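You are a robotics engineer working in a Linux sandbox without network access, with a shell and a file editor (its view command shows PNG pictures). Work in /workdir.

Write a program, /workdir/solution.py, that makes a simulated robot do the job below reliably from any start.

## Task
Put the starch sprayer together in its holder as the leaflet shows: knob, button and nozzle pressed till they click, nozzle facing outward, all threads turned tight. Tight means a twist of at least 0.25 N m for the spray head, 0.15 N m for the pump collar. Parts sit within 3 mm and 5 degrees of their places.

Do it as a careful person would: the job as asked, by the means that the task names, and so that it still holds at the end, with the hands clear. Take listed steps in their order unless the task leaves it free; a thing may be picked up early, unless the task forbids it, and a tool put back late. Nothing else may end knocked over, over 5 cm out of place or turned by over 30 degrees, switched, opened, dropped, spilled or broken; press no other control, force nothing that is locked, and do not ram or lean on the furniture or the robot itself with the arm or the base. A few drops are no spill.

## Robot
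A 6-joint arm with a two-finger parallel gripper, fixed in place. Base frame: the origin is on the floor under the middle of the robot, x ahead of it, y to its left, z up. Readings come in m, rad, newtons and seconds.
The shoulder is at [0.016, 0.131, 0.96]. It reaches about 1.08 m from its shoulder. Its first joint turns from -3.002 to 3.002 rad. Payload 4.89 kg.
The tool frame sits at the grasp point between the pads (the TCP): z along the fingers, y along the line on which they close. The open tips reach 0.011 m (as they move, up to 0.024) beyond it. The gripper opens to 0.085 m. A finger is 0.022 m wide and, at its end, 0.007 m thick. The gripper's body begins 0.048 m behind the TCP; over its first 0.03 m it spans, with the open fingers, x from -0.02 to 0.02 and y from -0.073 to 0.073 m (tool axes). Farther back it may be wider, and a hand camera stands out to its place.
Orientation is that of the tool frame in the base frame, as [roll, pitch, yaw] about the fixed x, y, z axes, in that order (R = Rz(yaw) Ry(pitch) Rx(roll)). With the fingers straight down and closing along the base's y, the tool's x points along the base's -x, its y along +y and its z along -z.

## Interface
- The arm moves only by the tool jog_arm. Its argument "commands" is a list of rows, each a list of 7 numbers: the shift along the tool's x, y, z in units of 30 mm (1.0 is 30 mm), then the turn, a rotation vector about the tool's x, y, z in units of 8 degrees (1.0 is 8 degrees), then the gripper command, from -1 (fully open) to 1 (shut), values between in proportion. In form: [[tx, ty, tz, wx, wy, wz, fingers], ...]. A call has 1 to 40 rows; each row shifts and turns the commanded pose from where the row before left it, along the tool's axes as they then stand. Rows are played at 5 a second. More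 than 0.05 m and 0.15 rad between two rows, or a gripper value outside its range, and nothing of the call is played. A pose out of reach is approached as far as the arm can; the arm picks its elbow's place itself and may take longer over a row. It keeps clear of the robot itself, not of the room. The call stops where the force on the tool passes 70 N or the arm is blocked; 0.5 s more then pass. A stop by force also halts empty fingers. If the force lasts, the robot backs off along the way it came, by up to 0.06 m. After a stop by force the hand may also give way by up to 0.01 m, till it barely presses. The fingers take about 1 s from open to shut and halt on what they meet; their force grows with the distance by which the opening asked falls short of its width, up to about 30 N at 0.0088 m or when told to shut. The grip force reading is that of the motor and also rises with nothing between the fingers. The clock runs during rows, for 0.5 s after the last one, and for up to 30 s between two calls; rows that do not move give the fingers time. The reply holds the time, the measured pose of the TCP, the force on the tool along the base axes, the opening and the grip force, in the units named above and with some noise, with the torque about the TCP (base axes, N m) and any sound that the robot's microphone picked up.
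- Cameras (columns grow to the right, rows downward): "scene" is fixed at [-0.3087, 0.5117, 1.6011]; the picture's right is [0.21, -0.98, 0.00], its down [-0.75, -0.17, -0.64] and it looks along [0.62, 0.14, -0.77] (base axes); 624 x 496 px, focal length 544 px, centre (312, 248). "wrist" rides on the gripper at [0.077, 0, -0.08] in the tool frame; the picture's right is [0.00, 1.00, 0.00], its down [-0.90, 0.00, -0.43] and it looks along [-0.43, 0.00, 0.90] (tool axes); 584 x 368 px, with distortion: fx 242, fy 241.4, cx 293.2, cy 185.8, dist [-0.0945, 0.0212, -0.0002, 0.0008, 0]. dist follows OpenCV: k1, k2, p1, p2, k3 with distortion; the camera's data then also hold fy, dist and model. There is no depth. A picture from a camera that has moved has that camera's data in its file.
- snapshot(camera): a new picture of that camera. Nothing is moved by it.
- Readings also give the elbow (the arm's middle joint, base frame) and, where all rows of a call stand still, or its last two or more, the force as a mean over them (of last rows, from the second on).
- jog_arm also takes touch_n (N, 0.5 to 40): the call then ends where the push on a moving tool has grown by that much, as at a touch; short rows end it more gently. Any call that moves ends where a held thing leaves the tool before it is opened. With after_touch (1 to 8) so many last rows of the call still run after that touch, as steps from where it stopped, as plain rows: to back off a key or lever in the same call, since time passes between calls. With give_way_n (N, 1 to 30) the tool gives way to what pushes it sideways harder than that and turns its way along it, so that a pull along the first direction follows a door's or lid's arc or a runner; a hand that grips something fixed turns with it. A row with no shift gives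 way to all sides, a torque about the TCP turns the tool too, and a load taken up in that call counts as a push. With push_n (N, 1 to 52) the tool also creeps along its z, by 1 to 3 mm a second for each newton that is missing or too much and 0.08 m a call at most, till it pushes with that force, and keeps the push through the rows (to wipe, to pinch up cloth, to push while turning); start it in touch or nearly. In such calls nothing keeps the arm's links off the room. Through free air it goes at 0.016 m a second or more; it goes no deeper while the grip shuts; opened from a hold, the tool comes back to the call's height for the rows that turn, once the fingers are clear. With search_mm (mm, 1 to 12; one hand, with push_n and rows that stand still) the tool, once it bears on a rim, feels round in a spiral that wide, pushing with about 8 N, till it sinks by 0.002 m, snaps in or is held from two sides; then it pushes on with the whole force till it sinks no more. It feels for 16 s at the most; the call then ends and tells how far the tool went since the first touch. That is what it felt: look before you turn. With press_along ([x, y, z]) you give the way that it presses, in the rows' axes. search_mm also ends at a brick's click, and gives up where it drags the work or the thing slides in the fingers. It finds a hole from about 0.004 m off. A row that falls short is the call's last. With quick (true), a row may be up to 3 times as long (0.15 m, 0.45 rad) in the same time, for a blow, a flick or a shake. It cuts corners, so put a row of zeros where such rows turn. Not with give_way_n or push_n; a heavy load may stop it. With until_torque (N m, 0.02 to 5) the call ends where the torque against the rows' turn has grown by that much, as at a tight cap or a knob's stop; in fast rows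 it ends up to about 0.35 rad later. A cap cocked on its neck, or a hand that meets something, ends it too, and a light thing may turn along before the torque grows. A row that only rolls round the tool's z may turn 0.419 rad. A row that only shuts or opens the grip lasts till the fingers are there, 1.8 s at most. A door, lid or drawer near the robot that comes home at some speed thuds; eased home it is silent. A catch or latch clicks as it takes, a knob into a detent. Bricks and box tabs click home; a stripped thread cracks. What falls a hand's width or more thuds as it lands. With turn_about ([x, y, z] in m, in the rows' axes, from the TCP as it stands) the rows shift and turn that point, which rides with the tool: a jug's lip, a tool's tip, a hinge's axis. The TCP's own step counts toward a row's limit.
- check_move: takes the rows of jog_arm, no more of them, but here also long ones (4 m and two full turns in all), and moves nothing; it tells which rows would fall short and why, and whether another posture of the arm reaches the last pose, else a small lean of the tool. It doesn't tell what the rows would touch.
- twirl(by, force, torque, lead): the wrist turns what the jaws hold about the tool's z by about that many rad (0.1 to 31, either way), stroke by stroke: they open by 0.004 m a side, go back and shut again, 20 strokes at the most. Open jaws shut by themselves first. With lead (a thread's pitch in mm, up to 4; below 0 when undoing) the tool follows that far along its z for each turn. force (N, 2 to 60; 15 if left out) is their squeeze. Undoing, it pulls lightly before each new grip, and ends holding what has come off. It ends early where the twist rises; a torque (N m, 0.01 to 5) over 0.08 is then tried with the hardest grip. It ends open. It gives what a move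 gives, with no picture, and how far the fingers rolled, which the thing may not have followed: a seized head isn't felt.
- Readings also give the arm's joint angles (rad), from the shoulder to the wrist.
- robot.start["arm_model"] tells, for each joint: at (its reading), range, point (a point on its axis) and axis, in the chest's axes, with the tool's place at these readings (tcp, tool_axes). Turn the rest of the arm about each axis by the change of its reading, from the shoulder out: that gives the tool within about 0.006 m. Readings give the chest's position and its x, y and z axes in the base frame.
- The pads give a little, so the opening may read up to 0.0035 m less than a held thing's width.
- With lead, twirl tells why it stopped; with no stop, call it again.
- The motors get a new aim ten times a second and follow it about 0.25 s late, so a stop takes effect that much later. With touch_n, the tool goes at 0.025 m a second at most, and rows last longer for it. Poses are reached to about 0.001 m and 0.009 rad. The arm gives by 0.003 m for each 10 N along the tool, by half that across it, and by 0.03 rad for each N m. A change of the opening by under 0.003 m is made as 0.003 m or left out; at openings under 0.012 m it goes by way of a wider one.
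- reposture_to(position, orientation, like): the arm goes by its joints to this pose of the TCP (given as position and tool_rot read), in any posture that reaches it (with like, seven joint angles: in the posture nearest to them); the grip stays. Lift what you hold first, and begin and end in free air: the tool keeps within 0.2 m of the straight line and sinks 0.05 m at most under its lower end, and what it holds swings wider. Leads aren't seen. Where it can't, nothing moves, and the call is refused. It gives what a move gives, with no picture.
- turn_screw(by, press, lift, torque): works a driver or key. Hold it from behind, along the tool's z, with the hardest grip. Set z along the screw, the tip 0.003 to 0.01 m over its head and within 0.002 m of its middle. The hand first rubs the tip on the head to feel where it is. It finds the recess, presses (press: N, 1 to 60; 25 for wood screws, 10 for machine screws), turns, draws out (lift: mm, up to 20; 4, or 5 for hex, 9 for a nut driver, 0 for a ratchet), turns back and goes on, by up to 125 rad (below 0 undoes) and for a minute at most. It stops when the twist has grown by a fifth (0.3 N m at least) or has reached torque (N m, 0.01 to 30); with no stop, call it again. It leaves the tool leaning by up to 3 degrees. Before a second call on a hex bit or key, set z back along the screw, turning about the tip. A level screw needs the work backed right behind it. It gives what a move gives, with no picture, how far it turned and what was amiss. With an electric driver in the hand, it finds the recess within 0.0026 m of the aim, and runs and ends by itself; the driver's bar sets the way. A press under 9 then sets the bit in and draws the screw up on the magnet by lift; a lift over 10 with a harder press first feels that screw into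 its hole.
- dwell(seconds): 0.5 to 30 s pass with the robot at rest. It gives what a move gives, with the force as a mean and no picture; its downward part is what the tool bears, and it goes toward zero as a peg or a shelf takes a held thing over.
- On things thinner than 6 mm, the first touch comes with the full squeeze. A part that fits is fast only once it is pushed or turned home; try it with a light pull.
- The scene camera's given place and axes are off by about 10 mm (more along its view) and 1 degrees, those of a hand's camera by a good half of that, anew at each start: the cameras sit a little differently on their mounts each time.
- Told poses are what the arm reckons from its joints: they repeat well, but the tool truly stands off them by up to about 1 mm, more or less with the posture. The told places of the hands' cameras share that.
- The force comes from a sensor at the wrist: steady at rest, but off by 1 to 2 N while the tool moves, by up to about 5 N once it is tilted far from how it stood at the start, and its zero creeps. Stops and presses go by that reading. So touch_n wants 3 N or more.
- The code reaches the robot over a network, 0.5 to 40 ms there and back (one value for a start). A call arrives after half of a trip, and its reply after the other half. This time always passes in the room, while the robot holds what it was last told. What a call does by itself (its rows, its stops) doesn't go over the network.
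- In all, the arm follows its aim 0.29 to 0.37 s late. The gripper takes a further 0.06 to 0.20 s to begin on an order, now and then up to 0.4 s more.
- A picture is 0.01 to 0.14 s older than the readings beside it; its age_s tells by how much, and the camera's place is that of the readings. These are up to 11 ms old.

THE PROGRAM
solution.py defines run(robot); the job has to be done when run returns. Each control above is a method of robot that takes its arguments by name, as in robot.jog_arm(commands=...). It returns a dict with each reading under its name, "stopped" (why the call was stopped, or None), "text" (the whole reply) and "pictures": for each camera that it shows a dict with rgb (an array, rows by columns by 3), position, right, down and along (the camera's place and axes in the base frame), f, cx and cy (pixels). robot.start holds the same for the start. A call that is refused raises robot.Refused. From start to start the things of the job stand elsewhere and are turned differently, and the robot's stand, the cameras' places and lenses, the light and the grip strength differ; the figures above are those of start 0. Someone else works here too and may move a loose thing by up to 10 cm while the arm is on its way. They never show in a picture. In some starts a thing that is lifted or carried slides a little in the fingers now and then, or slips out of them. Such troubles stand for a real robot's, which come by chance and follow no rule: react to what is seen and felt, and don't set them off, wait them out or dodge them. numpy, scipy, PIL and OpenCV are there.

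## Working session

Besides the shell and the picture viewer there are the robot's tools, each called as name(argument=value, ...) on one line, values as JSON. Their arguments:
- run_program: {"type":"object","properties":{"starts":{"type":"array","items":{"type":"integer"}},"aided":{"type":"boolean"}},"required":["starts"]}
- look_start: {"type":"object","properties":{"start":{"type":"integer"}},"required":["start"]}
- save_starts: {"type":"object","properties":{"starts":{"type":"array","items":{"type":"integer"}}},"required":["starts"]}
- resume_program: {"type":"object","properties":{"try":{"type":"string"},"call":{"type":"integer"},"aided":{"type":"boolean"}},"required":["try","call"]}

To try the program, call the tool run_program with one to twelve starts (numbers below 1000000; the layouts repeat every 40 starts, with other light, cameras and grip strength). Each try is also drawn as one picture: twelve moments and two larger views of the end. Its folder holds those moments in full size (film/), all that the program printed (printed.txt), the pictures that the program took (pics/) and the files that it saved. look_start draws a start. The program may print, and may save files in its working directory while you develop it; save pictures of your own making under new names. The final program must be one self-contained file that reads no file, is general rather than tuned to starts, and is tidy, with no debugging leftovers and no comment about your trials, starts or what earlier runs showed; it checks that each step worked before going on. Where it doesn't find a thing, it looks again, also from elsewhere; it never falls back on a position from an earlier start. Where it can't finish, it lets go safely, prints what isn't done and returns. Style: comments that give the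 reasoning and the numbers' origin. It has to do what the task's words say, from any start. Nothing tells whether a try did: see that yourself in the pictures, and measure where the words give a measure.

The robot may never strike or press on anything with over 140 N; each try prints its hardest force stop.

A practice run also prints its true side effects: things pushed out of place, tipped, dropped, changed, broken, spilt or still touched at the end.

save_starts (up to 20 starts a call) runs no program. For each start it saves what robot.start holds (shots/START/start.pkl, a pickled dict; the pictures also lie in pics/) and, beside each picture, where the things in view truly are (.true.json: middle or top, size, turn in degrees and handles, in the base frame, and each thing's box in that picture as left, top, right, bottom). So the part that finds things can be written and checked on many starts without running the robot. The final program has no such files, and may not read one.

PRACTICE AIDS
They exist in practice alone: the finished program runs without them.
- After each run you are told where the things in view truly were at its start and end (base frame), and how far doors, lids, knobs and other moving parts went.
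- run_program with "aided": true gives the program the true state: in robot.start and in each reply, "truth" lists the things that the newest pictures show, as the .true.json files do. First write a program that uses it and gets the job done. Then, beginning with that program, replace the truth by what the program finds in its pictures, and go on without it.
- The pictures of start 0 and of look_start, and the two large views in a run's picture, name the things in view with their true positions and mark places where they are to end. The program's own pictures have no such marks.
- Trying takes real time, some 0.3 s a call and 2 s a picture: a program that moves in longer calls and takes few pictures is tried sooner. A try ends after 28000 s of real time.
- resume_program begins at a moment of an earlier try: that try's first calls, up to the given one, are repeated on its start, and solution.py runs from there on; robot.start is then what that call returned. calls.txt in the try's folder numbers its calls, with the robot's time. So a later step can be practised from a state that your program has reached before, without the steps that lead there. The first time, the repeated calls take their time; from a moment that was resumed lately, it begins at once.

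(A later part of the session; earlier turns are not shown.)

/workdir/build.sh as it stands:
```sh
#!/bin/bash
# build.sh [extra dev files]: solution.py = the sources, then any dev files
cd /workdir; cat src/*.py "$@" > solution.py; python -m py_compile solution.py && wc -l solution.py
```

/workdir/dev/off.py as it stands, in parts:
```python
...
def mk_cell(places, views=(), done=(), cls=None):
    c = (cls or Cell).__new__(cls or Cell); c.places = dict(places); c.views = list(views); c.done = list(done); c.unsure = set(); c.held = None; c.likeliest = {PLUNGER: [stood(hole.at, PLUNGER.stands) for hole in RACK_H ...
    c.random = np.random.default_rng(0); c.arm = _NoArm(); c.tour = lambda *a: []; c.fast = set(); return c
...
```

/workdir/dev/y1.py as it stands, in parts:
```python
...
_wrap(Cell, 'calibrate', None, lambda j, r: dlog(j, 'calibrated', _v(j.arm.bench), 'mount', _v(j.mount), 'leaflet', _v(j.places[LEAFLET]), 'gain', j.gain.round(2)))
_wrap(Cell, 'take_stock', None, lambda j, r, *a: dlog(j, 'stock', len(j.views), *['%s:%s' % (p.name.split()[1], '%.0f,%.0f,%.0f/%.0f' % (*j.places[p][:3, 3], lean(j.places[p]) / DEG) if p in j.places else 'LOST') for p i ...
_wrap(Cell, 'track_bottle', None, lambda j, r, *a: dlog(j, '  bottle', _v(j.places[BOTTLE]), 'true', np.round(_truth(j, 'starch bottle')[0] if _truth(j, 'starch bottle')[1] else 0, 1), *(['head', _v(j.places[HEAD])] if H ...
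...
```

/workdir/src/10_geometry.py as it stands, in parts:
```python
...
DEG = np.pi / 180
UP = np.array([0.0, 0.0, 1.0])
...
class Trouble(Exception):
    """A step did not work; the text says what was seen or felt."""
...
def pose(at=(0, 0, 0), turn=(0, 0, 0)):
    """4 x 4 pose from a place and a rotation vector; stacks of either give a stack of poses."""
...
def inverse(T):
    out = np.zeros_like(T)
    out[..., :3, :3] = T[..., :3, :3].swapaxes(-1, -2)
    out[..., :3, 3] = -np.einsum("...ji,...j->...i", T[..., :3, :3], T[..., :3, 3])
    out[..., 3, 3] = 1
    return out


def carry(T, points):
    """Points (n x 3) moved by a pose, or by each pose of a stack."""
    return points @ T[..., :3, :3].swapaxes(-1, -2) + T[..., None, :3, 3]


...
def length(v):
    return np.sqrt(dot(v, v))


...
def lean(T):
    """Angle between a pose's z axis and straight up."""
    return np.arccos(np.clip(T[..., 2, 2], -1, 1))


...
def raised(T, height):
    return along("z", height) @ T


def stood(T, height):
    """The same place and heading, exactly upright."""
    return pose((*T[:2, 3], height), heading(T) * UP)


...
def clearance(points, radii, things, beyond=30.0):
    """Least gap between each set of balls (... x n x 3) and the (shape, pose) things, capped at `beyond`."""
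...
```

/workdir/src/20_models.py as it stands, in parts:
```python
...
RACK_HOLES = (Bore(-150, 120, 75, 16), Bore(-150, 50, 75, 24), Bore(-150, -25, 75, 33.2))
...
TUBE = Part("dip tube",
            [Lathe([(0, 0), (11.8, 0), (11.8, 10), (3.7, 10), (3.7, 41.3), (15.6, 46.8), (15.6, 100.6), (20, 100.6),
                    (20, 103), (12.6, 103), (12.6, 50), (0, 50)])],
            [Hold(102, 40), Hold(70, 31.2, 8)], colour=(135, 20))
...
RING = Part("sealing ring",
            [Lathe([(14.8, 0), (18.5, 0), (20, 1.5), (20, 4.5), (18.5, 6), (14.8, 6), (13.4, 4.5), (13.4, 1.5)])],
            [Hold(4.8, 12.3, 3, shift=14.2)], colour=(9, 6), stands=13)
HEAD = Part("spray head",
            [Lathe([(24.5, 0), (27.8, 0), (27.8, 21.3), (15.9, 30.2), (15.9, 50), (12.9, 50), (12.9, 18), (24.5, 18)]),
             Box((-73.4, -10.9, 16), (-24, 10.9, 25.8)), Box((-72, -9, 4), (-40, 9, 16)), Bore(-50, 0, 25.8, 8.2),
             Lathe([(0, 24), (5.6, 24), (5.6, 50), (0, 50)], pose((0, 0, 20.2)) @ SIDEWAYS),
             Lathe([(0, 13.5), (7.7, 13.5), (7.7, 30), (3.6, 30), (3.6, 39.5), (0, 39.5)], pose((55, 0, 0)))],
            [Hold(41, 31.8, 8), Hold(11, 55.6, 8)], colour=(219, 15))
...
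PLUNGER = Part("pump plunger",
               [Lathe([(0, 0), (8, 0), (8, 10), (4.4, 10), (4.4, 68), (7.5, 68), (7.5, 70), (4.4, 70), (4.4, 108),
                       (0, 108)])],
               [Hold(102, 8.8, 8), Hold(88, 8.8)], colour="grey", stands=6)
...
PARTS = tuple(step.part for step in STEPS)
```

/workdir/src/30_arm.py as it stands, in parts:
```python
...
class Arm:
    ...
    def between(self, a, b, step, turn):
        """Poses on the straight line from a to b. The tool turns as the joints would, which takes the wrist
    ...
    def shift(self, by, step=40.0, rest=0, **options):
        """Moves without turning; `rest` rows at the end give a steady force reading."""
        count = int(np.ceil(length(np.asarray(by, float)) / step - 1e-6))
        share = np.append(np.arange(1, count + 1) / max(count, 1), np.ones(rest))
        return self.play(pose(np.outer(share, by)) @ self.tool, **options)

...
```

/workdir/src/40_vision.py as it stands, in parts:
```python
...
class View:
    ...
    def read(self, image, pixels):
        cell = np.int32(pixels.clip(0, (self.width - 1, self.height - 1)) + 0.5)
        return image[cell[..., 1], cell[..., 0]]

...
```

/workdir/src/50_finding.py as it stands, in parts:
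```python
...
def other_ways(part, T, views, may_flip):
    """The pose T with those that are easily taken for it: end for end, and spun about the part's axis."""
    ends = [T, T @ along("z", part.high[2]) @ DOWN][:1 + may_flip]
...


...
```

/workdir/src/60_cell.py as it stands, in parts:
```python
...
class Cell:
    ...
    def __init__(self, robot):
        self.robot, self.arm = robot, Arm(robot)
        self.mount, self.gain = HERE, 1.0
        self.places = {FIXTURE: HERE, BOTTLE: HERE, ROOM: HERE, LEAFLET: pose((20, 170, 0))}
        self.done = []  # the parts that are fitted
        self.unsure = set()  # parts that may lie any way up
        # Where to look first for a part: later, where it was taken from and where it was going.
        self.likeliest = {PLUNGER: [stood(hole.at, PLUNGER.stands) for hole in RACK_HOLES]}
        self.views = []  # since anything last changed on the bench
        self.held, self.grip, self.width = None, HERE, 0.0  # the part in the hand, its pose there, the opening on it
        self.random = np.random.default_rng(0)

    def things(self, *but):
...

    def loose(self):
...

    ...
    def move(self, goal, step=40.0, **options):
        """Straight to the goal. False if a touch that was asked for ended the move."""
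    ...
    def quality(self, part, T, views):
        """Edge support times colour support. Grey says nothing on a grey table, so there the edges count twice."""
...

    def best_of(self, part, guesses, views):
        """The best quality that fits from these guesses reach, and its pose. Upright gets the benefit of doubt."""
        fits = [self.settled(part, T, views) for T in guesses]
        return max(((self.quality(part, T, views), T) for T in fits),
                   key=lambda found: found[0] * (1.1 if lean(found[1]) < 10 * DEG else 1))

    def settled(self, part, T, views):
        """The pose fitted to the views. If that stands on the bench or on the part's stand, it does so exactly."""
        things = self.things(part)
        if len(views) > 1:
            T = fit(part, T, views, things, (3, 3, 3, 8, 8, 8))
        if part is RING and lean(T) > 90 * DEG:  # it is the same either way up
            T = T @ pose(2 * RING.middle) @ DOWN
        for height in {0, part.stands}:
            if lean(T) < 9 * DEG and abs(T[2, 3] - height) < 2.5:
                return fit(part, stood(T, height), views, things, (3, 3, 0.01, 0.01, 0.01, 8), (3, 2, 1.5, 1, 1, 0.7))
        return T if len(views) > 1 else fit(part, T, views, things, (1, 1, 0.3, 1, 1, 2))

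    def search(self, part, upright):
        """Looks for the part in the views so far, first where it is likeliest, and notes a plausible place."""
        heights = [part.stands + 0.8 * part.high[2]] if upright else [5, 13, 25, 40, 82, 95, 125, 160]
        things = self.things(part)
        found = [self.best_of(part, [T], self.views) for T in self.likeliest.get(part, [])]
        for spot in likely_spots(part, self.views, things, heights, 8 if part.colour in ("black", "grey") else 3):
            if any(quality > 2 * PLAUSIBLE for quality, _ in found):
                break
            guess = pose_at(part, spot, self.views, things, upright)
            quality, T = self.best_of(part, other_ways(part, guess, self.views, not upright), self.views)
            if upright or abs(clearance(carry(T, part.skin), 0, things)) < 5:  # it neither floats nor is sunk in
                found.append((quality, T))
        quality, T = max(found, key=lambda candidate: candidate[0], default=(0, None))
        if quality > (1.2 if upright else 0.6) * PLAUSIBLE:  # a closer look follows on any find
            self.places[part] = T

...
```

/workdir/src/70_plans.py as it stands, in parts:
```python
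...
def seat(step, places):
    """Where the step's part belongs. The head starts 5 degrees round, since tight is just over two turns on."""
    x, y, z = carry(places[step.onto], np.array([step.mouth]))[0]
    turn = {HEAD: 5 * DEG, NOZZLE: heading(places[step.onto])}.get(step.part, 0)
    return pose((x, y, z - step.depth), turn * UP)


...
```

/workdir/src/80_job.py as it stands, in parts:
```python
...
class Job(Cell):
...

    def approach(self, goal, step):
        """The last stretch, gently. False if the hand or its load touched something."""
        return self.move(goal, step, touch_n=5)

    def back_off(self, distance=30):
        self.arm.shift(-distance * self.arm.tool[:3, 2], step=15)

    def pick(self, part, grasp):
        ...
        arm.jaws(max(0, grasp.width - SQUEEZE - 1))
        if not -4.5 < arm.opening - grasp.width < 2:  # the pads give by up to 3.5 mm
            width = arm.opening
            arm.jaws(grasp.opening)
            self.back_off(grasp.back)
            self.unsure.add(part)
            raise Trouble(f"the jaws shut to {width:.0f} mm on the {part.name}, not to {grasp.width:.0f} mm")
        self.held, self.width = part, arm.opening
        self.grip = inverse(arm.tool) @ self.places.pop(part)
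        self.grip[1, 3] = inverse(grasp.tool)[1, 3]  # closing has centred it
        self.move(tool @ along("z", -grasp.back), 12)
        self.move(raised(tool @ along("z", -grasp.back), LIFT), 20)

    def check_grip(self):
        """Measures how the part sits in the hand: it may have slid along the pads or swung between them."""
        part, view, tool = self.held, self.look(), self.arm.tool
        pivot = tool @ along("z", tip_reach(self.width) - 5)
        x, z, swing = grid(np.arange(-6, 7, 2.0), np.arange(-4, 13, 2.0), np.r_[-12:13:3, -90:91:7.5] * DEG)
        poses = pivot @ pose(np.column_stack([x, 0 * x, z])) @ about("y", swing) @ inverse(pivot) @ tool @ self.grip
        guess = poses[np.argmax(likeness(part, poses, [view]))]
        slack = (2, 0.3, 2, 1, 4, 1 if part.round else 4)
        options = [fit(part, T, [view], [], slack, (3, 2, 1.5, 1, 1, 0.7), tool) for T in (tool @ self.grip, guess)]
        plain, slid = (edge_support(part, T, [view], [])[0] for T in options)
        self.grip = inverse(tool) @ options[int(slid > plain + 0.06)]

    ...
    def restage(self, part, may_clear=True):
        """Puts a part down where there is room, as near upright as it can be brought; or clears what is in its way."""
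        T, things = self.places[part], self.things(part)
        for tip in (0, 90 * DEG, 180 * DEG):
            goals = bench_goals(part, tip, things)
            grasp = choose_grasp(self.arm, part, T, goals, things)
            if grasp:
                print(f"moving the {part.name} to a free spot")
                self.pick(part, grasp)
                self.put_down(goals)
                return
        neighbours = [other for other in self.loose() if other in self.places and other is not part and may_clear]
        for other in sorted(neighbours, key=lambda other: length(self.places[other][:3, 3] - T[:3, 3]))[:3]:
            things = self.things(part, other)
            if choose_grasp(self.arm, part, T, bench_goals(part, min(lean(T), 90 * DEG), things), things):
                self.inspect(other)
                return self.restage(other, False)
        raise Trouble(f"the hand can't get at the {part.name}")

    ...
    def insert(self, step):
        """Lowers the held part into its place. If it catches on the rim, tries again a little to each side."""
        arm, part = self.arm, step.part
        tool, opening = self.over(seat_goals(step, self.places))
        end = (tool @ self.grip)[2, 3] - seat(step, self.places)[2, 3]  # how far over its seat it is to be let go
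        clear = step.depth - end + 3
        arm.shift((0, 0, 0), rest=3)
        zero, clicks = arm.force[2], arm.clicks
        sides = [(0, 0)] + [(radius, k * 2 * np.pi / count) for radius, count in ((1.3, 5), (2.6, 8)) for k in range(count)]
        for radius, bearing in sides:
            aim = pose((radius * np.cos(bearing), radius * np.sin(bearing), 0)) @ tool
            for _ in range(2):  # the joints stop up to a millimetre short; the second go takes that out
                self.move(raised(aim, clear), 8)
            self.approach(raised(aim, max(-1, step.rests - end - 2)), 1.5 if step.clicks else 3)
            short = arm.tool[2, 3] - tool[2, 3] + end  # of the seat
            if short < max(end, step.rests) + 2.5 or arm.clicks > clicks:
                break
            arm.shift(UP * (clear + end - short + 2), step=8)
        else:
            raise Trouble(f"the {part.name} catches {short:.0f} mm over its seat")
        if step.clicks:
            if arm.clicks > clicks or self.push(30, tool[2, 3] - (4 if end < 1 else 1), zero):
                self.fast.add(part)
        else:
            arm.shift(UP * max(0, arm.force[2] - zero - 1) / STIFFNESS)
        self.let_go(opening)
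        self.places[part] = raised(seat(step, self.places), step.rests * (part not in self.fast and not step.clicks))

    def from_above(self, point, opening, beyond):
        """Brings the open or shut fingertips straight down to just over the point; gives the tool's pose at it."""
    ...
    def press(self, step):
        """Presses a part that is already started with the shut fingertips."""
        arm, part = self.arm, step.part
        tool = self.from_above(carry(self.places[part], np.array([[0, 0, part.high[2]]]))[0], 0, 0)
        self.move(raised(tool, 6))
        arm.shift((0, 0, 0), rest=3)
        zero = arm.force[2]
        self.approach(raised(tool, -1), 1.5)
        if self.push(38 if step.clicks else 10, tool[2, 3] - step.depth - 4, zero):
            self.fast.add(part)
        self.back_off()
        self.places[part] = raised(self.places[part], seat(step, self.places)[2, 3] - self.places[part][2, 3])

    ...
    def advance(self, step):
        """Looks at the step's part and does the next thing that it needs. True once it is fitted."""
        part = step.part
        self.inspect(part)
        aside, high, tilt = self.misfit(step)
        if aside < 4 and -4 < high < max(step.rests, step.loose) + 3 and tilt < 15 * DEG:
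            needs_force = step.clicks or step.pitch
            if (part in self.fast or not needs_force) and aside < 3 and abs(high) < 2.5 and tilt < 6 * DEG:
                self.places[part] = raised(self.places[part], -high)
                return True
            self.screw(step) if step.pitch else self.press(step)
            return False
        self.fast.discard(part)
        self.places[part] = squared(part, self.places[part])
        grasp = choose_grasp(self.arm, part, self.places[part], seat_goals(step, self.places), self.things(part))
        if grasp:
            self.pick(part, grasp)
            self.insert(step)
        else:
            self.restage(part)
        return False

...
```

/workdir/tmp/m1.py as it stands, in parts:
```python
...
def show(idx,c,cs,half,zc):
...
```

```bash
cd /workdir; export OMP_NUM_THREADS=1 OPENBLAS_NUM_THREADS=1; cat > dev/ed.py <<'E'
def sub(f, a, b):
    f='/workdir/src/'+[x for x in __import__('os').listdir('/workdir/src') if x.startswith(str(f))][0] if isinstance(f,int) else f
    s=open(f).read(); assert s.count(a)==1, (f, a, s.count(a)); open(f,'w').write(s.replace(a,b))
def cut(f, start, end, new):
    f='/workdir/src/'+[x for x in __import__('os').listdir('/workdir/src') if x.startswith(str(f))][0] if isinstance(f,int) else f
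    s=open(f).read(); assert s.count(start)==1,(start,s.count(start)); a=s.index(start); b=s.index(end,a+1) if end else len(s); open(f,'w').write(s[:a]+new+s[b:])
E
python - <<'E'
exec(open('/workdir/dev/ed.py').read())
cut(60,'    def best_of(','    def settled(','''    def can_rest(self, part, T):
        """A part neither floats nor sinks into things, except into the holes that are made for it."""
        if lean(T) < 20 * DEG and any(length((T - other)[:2, 3]) < 15 for other in self.likeliest[part]):
            return True
        return abs(clearance(carry(T, part.skin), 0, self.things(part))) < 5

    def best_of(self, part, guesses, views):
        """The best quality that fits from these guesses reach, and its pose. Upright gets the benefit of doubt."""
        fits = [self.settled(part, T, views) for T in guesses]
        return max(((self.quality(part, T, views) * self.can_rest(part, T), T) for T in fits),
                   key=lambda found: found[0] * (1.1 if lean(found[1]) < 10 * DEG else 1))

''')
sub(60,'''            quality, T = self.best_of(part, other_ways(part, guess, self.views, not upright), self.views)
            if upright or abs(clearance(carry(T, part.skin), 0, things)) < 5:  # it neither floats nor is sunk in
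                found.append((quality, T))
''','''            found.append(self.best_of(part, other_ways(part, guess, self.views, not upright), self.views))
''')
sub(60,'self.likeliest.get(part, [])]','self.likeliest[part]]')
sub(60,'''        self.likeliest = {PLUNGER: [stood(hole.at, PLUNGER.stands) for hole in RACK_HOLES]}
''','''        self.likeliest = {part: [] for part in PARTS}
        self.likeliest[PLUNGER] = [stood(hole.at, PLUNGER.stands) for hole in RACK_HOLES]
''')
sub(70,'''The head starts 5 degrees round, since tight is just over two turns on."""''','''The head starts 10 degrees round, since tight is that much over two turns on."""''')
sub(70,'{HEAD: 5 * DEG,','{HEAD: 10 * DEG,')
cut(80,'    def approach(','    def back_off(','''    def approach(self, goal, step):
        """The last stretch, gently and in stages, since each stage takes out the drift of the one before.
        False if the hand or its load touched something."""
        return all(self.move(stage, step, touch_n=5) for stage in self.arm.between(self.arm.tool, goal, 22, 1))

''')
sub(80,'''        self.grip = inverse(tool) @ options[int(slid > plain + 0.06)]''','''        self.grip = inverse(tool) @ options[int(slid > max(plain + 0.06, 0.3))]''')
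cut(80,'        clear = step.depth - end + 3','        if step.clicks:\n            if arm.clicks','''        arm.shift((0, 0, 0), rest=3)
        zero, clicks, short = arm.force[2], arm.clicks, step.depth
        sides = [(0, 0)] + [(radius, k * 2 * np.pi / count) for radius, count in ((1.3, 5), (2.6, 8)) for k in range(count)]
        for radius, bearing in sides:
            aim = pose((radius * np.cos(bearing), radius * np.sin(bearing), -end)) @ tool
            for _ in range(2):  # the joints stop up to a millimetre short; the second go takes that out
                self.move(raised(aim, short + 3), 8)
            self.approach(raised(aim, max(end - 1, step.rests - 2)), 1.5 if step.clicks else 3)
            short = arm.tool[2, 3] - aim[2, 3]  # of the seat
            if short < max(end, step.rests) + 2.5 or arm.clicks > clicks:
                break
            arm.shift(4 * UP)
        else:
            arm.shift(UP * (step.depth + 10 - short), step=8)
            raise Trouble(f"the {part.name} catches {short:.0f} mm over its seat")
''')
sub(80,'''        tool = self.from_above(carry(self.places[part], np.array([[0, 0, part.high[2]]]))[0], 0, 0)''',
'''        opening = 16 if part in (TUBE, RING) else 0  # to span their bores
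        tool = self.from_above(carry(self.places[part], np.array([[0, 0, part.high[2]]]))[0], opening, opening)''')
sub(80,'''            if (part in self.fast or not needs_force) and aside < 3 and abs(high) < 2.5 and tilt < 6 * DEG:''',
'''            # A part that goes in by its own weight is either home or caught much higher up.
            if (part in self.fast and abs(high) < 2.5 or not needs_force and high < 4) and aside < 3 and tilt < 7 * DEG:''')
sub(80,'''        if grasp:
            self.pick(part, grasp)
            self.insert(step)''','''        if grasp:
            self.likeliest[part].append(raised(seat(step, self.places), step.rests))
            self.pick(part, grasp)
            self.insert(step)''')
sub(80,'''        self.grip = inverse(arm.tool) @ self.places.pop(part)''','''        self.likeliest[part].append(T)
        self.grip = inverse(arm.tool) @ self.places.pop(part)''')
E
sed -i 's/c.likeliest = {PLUNGER: \[stood(hole.at, PLUNGER.stands) for hole in RACK_HOLES\]}/c.likeliest = {p: [pose((0,0,100))] for p in PARTS}; c.likeliest[PLUNGER] += [stood(hole.at, PLUNGER.stands) for hole in RACK_HOLES]/' dev/off.py
python - <<'E'
s=open('/workdir/dev/y1.py').read()
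s=s.replace("'%.0f,%.0f,%.0f/%.0f' % (*j.places[p][:3, 3], lean(j.places[p]) / DEG) if p in j.places else 'LOST') for p in j.loose()]))","('%.0f,%.0f,%.0f/%.0f' % (*j.places[p][:3, 3], lean(j.places[p]) / DEG)) if p in j.places else 'LOST') for p in j.loose() if p in j.unsure or p not in j.places or not j.done and j.robot.n < 45]))")
open('/workdir/dev/y1.py','w').write(s)
E
grep -n "take_stock" dev/y1.py | cut -c1-400; ./build.sh dev/spy.py dev/y1.py
```

```text
29:_wrap(Cell, 'take_stock', None, lambda j, r, *a: dlog(j, 'stock', len(j.views), *['%s:%s' % (p.name.split()[1], ('%.0f,%.0f,%.0f/%.0f' % (*j.places[p][:3, 3], lean(j.places[p]) / DEG)) if p in j.places else 'LOST') for p in j.loose() if p in j.unsure or p not in j.places or not j.done and j.robot.n < 45]))
1708 solution.py
```

run_program(starts=[49,46,41,42], aided=true)

```text
start 49: the program ran to its end; ended at 804 s after 512 calls; force stops 0; side effects: none; picture: runs/020_start49/film.png
truly, at the start (base frame, m): dip tube middle [0.049, 0.857, 0.791], turned -177.0 degrees; sealing ring middle [0.355, 0.625, 0.756], turned 0.0 degrees; pump barrel middle [0.273, 0.836, 0.785], turned -53.0 degrees; pump plunger middle [0.095, 0.83, 0.8], turned 0.0 degrees; spray head middle [0.39, 0.767, 0.765], turned -7.0 degrees; pump collar middle [0.187, 0.816, 0.749], turned -1.0 degrees; pump knob middle [0.309, 0.52, 0.75], turned 72.0 degrees; thumb button middle [0.195, 0.886, 0.749], turned -37.0 degrees; spray nozzle middle [0.144, 0.604, 0.75], turned 128.0 degrees
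truly, at the end (base frame, m): spray head middle [0.239, 0.71, 0.867], turned 0.0 degrees; pump collar middle [0.245, 0.71, 0.889], turned -9.0 degrees; pump knob middle [0.245, 0.71, 0.919], turned 86.0 degrees; thumb button middle [0.195, 0.71, 0.87], turned -83.0 degrees; spray nozzle middle [0.305, 0.71, 0.883], turned 0.0 degrees; starch bottle middle [0.245, 0.71, 0.803], turned 1.0 degrees; blue plug middle [-0.03, 0.776, 0.746], turned 0.0 degrees; leaflet middle [0.265, 1.029, 0.873], turned 0.0 degrees; brown plug middle [-0.096, 0.776, 0.746], turned 0.0 degrees; brown lead middle [-0.13, 0.703, 0.743]
the dip tube is fitted
the sealing ring is fitted
the spray head is fitted
the pump barrel is fitted
the pump plunger is fitted
the pump collar is fitted
the pump knob is fitted
the thumb button is fitted
the spray nozzle is fitted
the sprayer is put together
cpu 44 s, 512 calls, 72 pictures

start 46: the program ran to its end; ended at 1703 s after 1074 calls; force stops 0; side effects: none; picture: runs/020_start46/film.png
truly, at the start (base frame, m): dip tube middle [0.391, 0.3, 0.791], turned -102.0 degrees; sealing ring middle [0.66, 0.162, 0.756], turned -44.0 degrees; pump barrel middle [0.434, 0.467, 0.785], turned -7.0 degrees; pump plunger middle [0.619, 0.485, 0.8], turned -45.0 degrees; spray head middle [0.8, 0.298, 0.765], turned 104.0 degrees; pump collar middle [0.583, 0.094, 0.749], turned 0.0 degrees; pump knob middle [0.739, 0.199, 0.75], turned 31.0 degrees; thumb button middle [0.556, 0.231, 0.749], turned -64.0 degrees; spray nozzle middle [0.778, 0.159, 0.75], turned -166.0 degrees; starch bottle middle [0.64, 0.294, 0.803], turned -45.0 degrees
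truly, at the end (base frame, m): spray head middle [0.636, 0.298, 0.867], turned -43.0 degrees; pump collar middle [0.64, 0.294, 0.889], turned 5.0 degrees; pump knob middle [0.639, 0.294, 0.919], turned 26.0 degrees; thumb button middle [0.492, 0.117, 0.749], turned -5.0 degrees; spray nozzle middle [0.778, 0.159, 0.75], turned -166.0 degrees; starch bottle middle [0.64, 0.294, 0.803], turned -43.0 degrees; blue plug middle [0.492, 0.535, 0.746], turned -45.0 degrees; leaflet middle [0.84, 0.524, 0.873], turned -46.0 degrees; brown plug middle [0.445, 0.581, 0.746], turned -45.0 degrees; brown lead middle [0.37, 0.554, 0.743]
the dip tube is fitted
the sealing ring is fitted
the spray head is fitted
the pump barrel is fitted
the pump plunger is fitted
the pump collar is fitted
the pump knob is not where it was thought to be
the pump knob is not where it was thought to be
the pump knob is not where it was thought to be
the pump knob is fitted
the thumb button left the fingers
moving the thumb button to a free spot
the fingers met something on their way to the thumb button
moving the thumb button to a free spot
moving the thumb button to a free spot
moving the thumb button to a free spot
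moving the thumb button to a free spot
moving the thumb button to a free spot
moving the thumb button to a free spot
moving the thumb button to a free spot
moving the thumb button to a free spot
moving the thumb button to a free spot
moving the thumb button to a free spot
moving the thumb button to a free spot
moving the thumb button to a free spot
moving the thumb button to a free spot
moving the thumb button to a free spot
the thumb button would not go home
not done: thumb button, spray nozzle
cpu 270 s, 1074 calls, 172 pictures

start 41: the program did not end by itself; ended at 2244 s after 805 calls; force stops 0; side effects: none; picture: runs/020_start41/film.png
truly, at the start (base frame, m): dip tube middle [0.22, 0.853, 0.791], turned 45.0 degrees; sealing ring middle [0.405, 0.625, 0.756], turned 0.0 degrees; pump barrel middle [0.257, 0.583, 0.785], turned -96.0 degrees; pump plunger middle [0.145, 0.83, 0.8], turned 0.0 degrees; spray head middle [0.42, 0.835, 0.765], turned 171.0 degrees; pump collar middle [0.308, 0.852, 0.749], turned 180.0 degrees; pump knob middle [0.335, 0.596, 0.75], turned -44.0 degrees; thumb button middle [0.44, 0.54, 0.749], turned -156.0 degrees; spray nozzle middle [0.182, 0.564, 0.75], turned -82.0 degrees
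truly, at the end (base frame, m): sealing ring middle [0.405, 0.625, 0.756], turned 0.0 degrees; pump barrel middle [0.257, 0.583, 0.785], turned -96.0 degrees; pump plunger middle [0.145, 0.83, 0.8], turned 0.0 degrees; spray head middle [0.42, 0.835, 0.765], turned 171.0 degrees; pump collar middle [0.308, 0.852, 0.749], turned 180.0 degrees; pump knob middle [0.335, 0.596, 0.75], turned -44.0 degrees; spray nozzle middle [0.182, 0.564, 0.75], turned -82.0 degrees; brown lead middle [-0.08, 0.703, 0.743]; blue plug middle [0.02, 0.776, 0.746], turned 0.0 degrees; starch bottle middle [0.339, 0.43, 0.797], turned -15.0 degrees; brown plug middle [-0.046, 0.776, 0.746], turned 0.0 degrees; brown plug middle [-0.114, 0.776, 0.746], turned 0.0 degrees; yellow lead middle [-0.205, 0.704, 0.743]; yellow plug middle [-0.171, 0.776, 0.746], turned 0.0 degrees; yellow plug middle [-0.239, 0.776, 0.746], turned 0.0 degrees
the dip tube catches 51 mm over its seat
the dip tube is nowhere to be seen
the dip tube is nowhere to be seen
the dip tube is nowhere to be seen
the dip tube is nowhere to be seen
the dip tube is nowhere to be seen
the dip tube is nowhere to be seen

start 42: the program ran to its end; ended at 927 s after 589 calls; force stops 0; side effects: none; picture: runs/020_start42/film.png
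truly, at the start (base frame, m): dip tube middle [0.327, 0.737, 0.791], turned 86.0 degrees; sealing ring middle [0.355, 0.629, 0.756], turned 2.0 degrees; pump barrel middle [0.251, 0.604, 0.785], turned -55.0 degrees; pump plunger middle [0.095, 0.83, 0.8], turned 0.0 degrees; spray head middle [0.263, 0.843, 0.765], turned 18.0 degrees; pump collar middle [0.456, 0.704, 0.749], turned -3.0 degrees; pump knob middle [0.38, 0.547, 0.75], turned -62.0 degrees; thumb button middle [0.084, 0.635, 0.749], turned -50.0 degrees; spray nozzle middle [0.182, 0.579, 0.75], turned 3.0 degrees; brown lead middle [-0.13, 0.703, 0.743]; yellow lead middle [-0.255, 0.704, 0.743]
truly, at the end (base frame, m): spray head middle [0.239, 0.71, 0.867], turned 3.0 degrees; pump collar middle [0.245, 0.71, 0.889], turned 0.0 degrees; pump knob middle [0.245, 0.711, 0.919], turned -46.0 degrees; thumb button middle [0.195, 0.708, 0.87], turned -138.0 degrees; spray nozzle middle [0.304, 0.713, 0.883], turned 1.0 degrees; starch bottle middle [0.245, 0.71, 0.803], turned 1.0 degrees; blue plug middle [-0.03, 0.776, 0.746], turned 0.0 degrees; leaflet middle [0.265, 1.029, 0.873], turned 0.0 degrees; brown plug middle [-0.096, 0.776, 0.746], turned 0.0 degrees; brown lead middle [-0.13, 0.703, 0.743]
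the dip tube is fitted
the sealing ring is fitted
the spray head is fitted
the pump barrel is fitted
the pump plunger is not where it was thought to be
the pump plunger is not where it was thought to be
the pump plunger is not where it was thought to be
the pump plunger is not where it was thought to be
the pump plunger is not where it was thought to be
the pump plunger is fitted
the pump collar is fitted
the pump knob is fitted
the thumb button is fitted
the spray nozzle is fitted
the sprayer is put together
cpu 94 s, 589 calls, 99 pictures
```

```bash
cd /workdir; cat > dev/show.sh <<'E'
#!/bin/bash
# show.sh RUN from to
sed 's/  */ /g; s/ cpu[0-9]*//; s/minus truth/-T/; s/pump //; s/spray //' /workdir/runs/$1/dev.txt | sed -n "${2:-1},${3:-999}p" | cut -c1-${4:-150}
E
chmod +x dev/show.sh; dev/show.sh 020_start41 1 32
```

```text
[5 11s] bench 294.1 715.3 740.0 0.0 0.0 0.4
[32 45s] calibrated 295.2 711.0 739.8 0.0 0.0 0.0 mount 3.4 0.0 -11.6 -0.3 -0.8 0.1 leaflet 21.6 220.0 0.0 -0.0 -0.0 -0.1 gain [0.96 1. 1.06]
[32 45s] stock 9 tube:-75,144,0/0 ring:110,-85,16/3 head:120,126,0/0 barrel:-38,-128,-0/0 plunger:-150,120,6/0 collar:15,142,0/0 knob:40,-114,0/0 butt
[39 70s] bottle -0.1 -0.7 0.3 0.0 0.0 0.0 true [-0.2 -1. 63.2]
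[49 80s] inspect dip tube -75.0 142.8 -0.0 0.0 0.0 -39.0 q 0.40 | -T [0.2 0.7 0.3] tilt 0/0 yaw -39/45
[49 80s] pick dip tube tilt 0 cost 4.4 open 58 w 40
[56 90s] approach True [ 0. 0.1 -0.3] F [-0.1 -0.3 0.6]
[59 95s] held 38.5
[59 95s] insert
[63 98s] grip change [-0.4 -0.1 0.3] [-0.1 -0.2 -0. ] | -T [0. 0.2 0. ] tilt 0/0 yaw -15/30
[71 110s] approach False [-0.7 -0.2 36.8] F [ 0.1 -0.1 0.2] part [-0.6 -1.6 61.1]
[75 114s] approach False [-0. 0. 37.] F [-3.9 0.3 0.5] part [-0. -0.1 61.3]
[79 118s] approach False [-0. -0.1 36.3] F [-2.9 -1.1 -0.4] part [ 0.1 0.3 60.6]
[83 122s] approach False [ 0.1 0.6 33.6] F [-0.5 0.4 0.9] part [-1.5 1.2 57.9]
[87 126s] approach False [-0.3 -0.2 35.8] F [-0.4 0.6 0.5] part [-1.4 -2.1 60.1]
[91 130s] approach False [-0.1 0.6 36.9] F [-2.8 -0.1 0.2] part [-0.4 -1.7 61.2]
[95 134s] approach False [ 0.1 0.6 37.9] F [-4.3 0.6 0.8] part [ 1.9 0.2 62.2]
[99 138s] approach False [ 0.3 0.6 40.8] F [-3.4 -0.5 -0.4] part [ 2.6 1.2 65.1]
[103 143s] approach False [-0.2 0.1 34.2] F [-0.3 -0.2 0.6] part [ 0.4 2.3 58.5]
[107 147s] approach False [-1.4 1. 29.5] F [-0.8 0.6 0.5] part [-3.9 2.1 53.8]
[111 151s] approach False [-0. 0.4 32.9] F [-0.8 1.3 2. ] part [-3. -0.6 57.2]
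[115 154s] approach False [-0.1 0.5 35.6] F [-0.2 0.5 1. ] part [-1.1 -2.5 59.9]
[119 158s] approach False [ 0.1 -0.1 36.4] F [-1.1 0.2 0.7] part [-0.2 -3.1 60.7]
[123 162s] approach False [-0.3 -0.1 38.4] F [-3.8 0.5 -0.2] part [ 1.4 -2.8 62.7]
[125 166s] insert TROUBLE the dip tube catches 51 mm over its seat
[125 166s] recover
[125 166s] put_down
[129 170s] grip change [-0.2 0. -0.1] [ 0. -0.9 0. ] | -T [ -3.9 3.8 -19.1] tilt 2/8 yaw -20/25
[132 173s] approach False [ 4.5 0.8 29.1] F [ 0.7 -1.5 6.8] part [ 10.2 -269.6 28.3]
[204 310s] stock 21 tube:LOST
[246 415s] stock 34 tube:LOST
[246 415s] inspect TROUBLE the dip tube is nowhere to be seen
```

View /workdir/runs/020_start41/film.png

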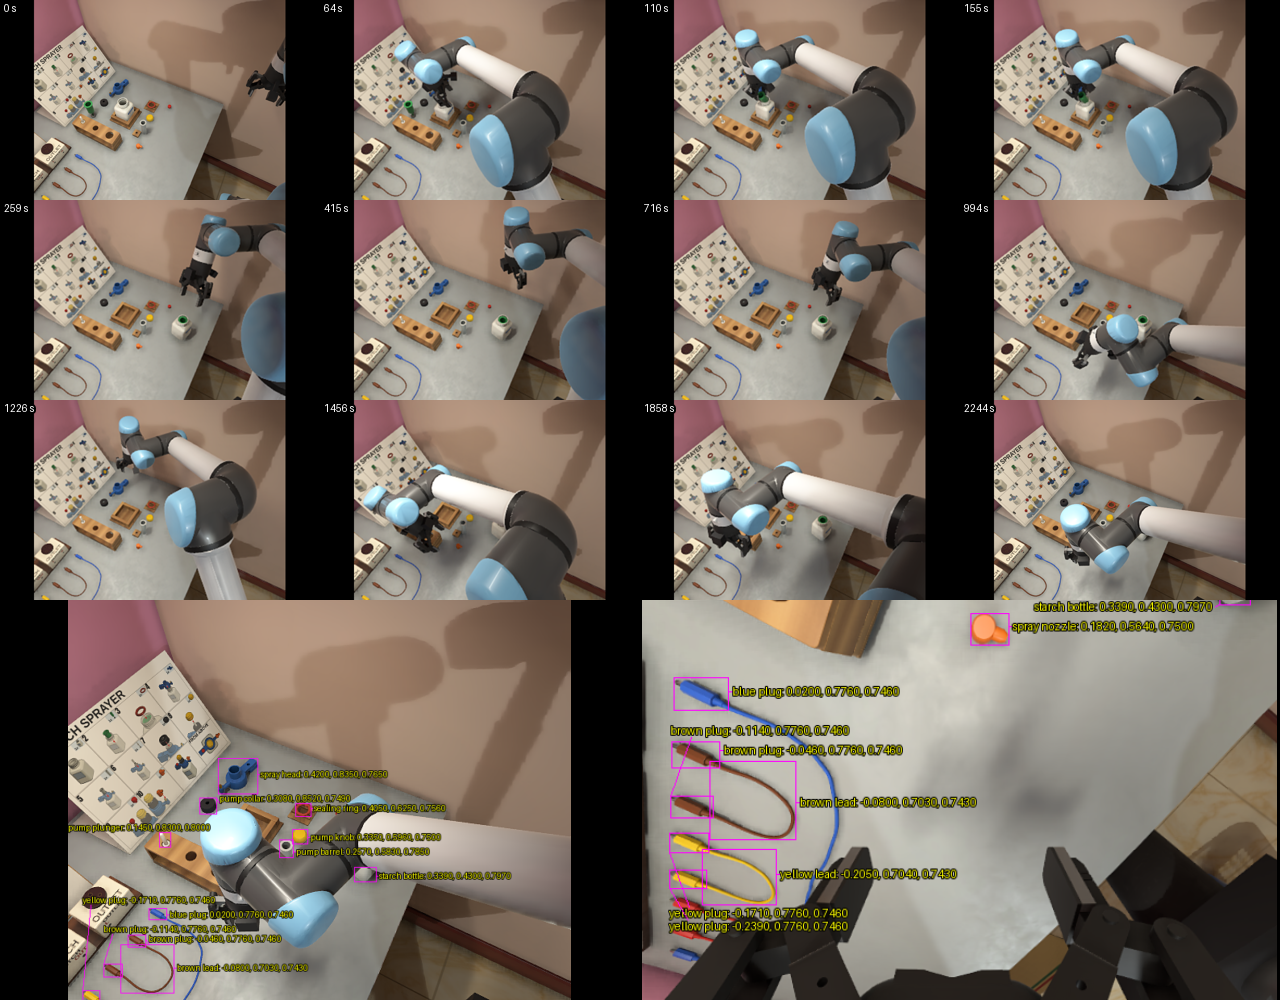

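```bash
cd /workdir; ls runs/020_start41 runs/020_start41/pics | head -40 | tr '\n' ' '; sed -n '64,76p;124,134p' runs/020_start41/calls.txt | cut -c1-260; python - <<'E'
import cv2,glob,os,numpy as np
fs=sorted(glob.glob('/workdir/runs/020_start41/pics/*_wrist.png'),key=lambda f:int(os.path.basename(f).split('_')[0]))
ims=[cv2.imread(f) for f in fs[16:22]]
for im,f in zip(ims,fs[16:22]): cv2.putText(im,os.path.basename(f),(5,15),0,.5,(0,255,0))
cv2.imwrite('/workdir/tmp/c1.png',np.vstack([np.hstack(ims[:3]),np.hstack(ims[3:])]))
E
```

```text
runs/020_start41: calls.txt dev.txt film film.png pics printed.txt solution.py  runs/020_start41/pics: 000_scene.json 000_scene.png 000_wrist.json 000_wrist.png 007_wrist.json 007_wrist.png 010_wrist.json 010_wrist.png 014_wrist.json 014_wrist.png 018_wrist.json 018_wrist.png 021_wrist.json 021_wrist.png 025_wrist.json 025_wrist.png 028_wrist.json 028_wrist.png 032_wrist.json 032_wrist.png 035_wrist.json 035_wrist.png 039_wrist.json 039_wrist.png 044_wrist.json 044_wrist.png 048_wrist.json 048_wrist.png 053_wrist.json 053_wrist.png 64 99.4 s jog_arm
65 100.6 s jog_arm
66 101.7 s jog_arm
67 102.6 s jog_arm
68 104.7 s jog_arm
69 106.7 s jog_arm
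70 109.0 s jog_arm
71 110.3 s jog_arm
72 111.2 s jog_arm
73 112.1 s jog_arm
74 113.0 s jog_arm
75 114.3 s jog_arm
76 115.2 s jog_arm
124 163.0 s jog_arm
125 165.5 s jog_arm
126 167.7 s jog_arm
127 169.0 s jog_arm
128 169.8 s jog_arm
129 169.9 s snapshot
130 170.9 s jog_arm
131 171.8 s jog_arm
132 172.9 s jog_arm
133 174.8 s jog_arm
134 175.9 s jog_arm
```

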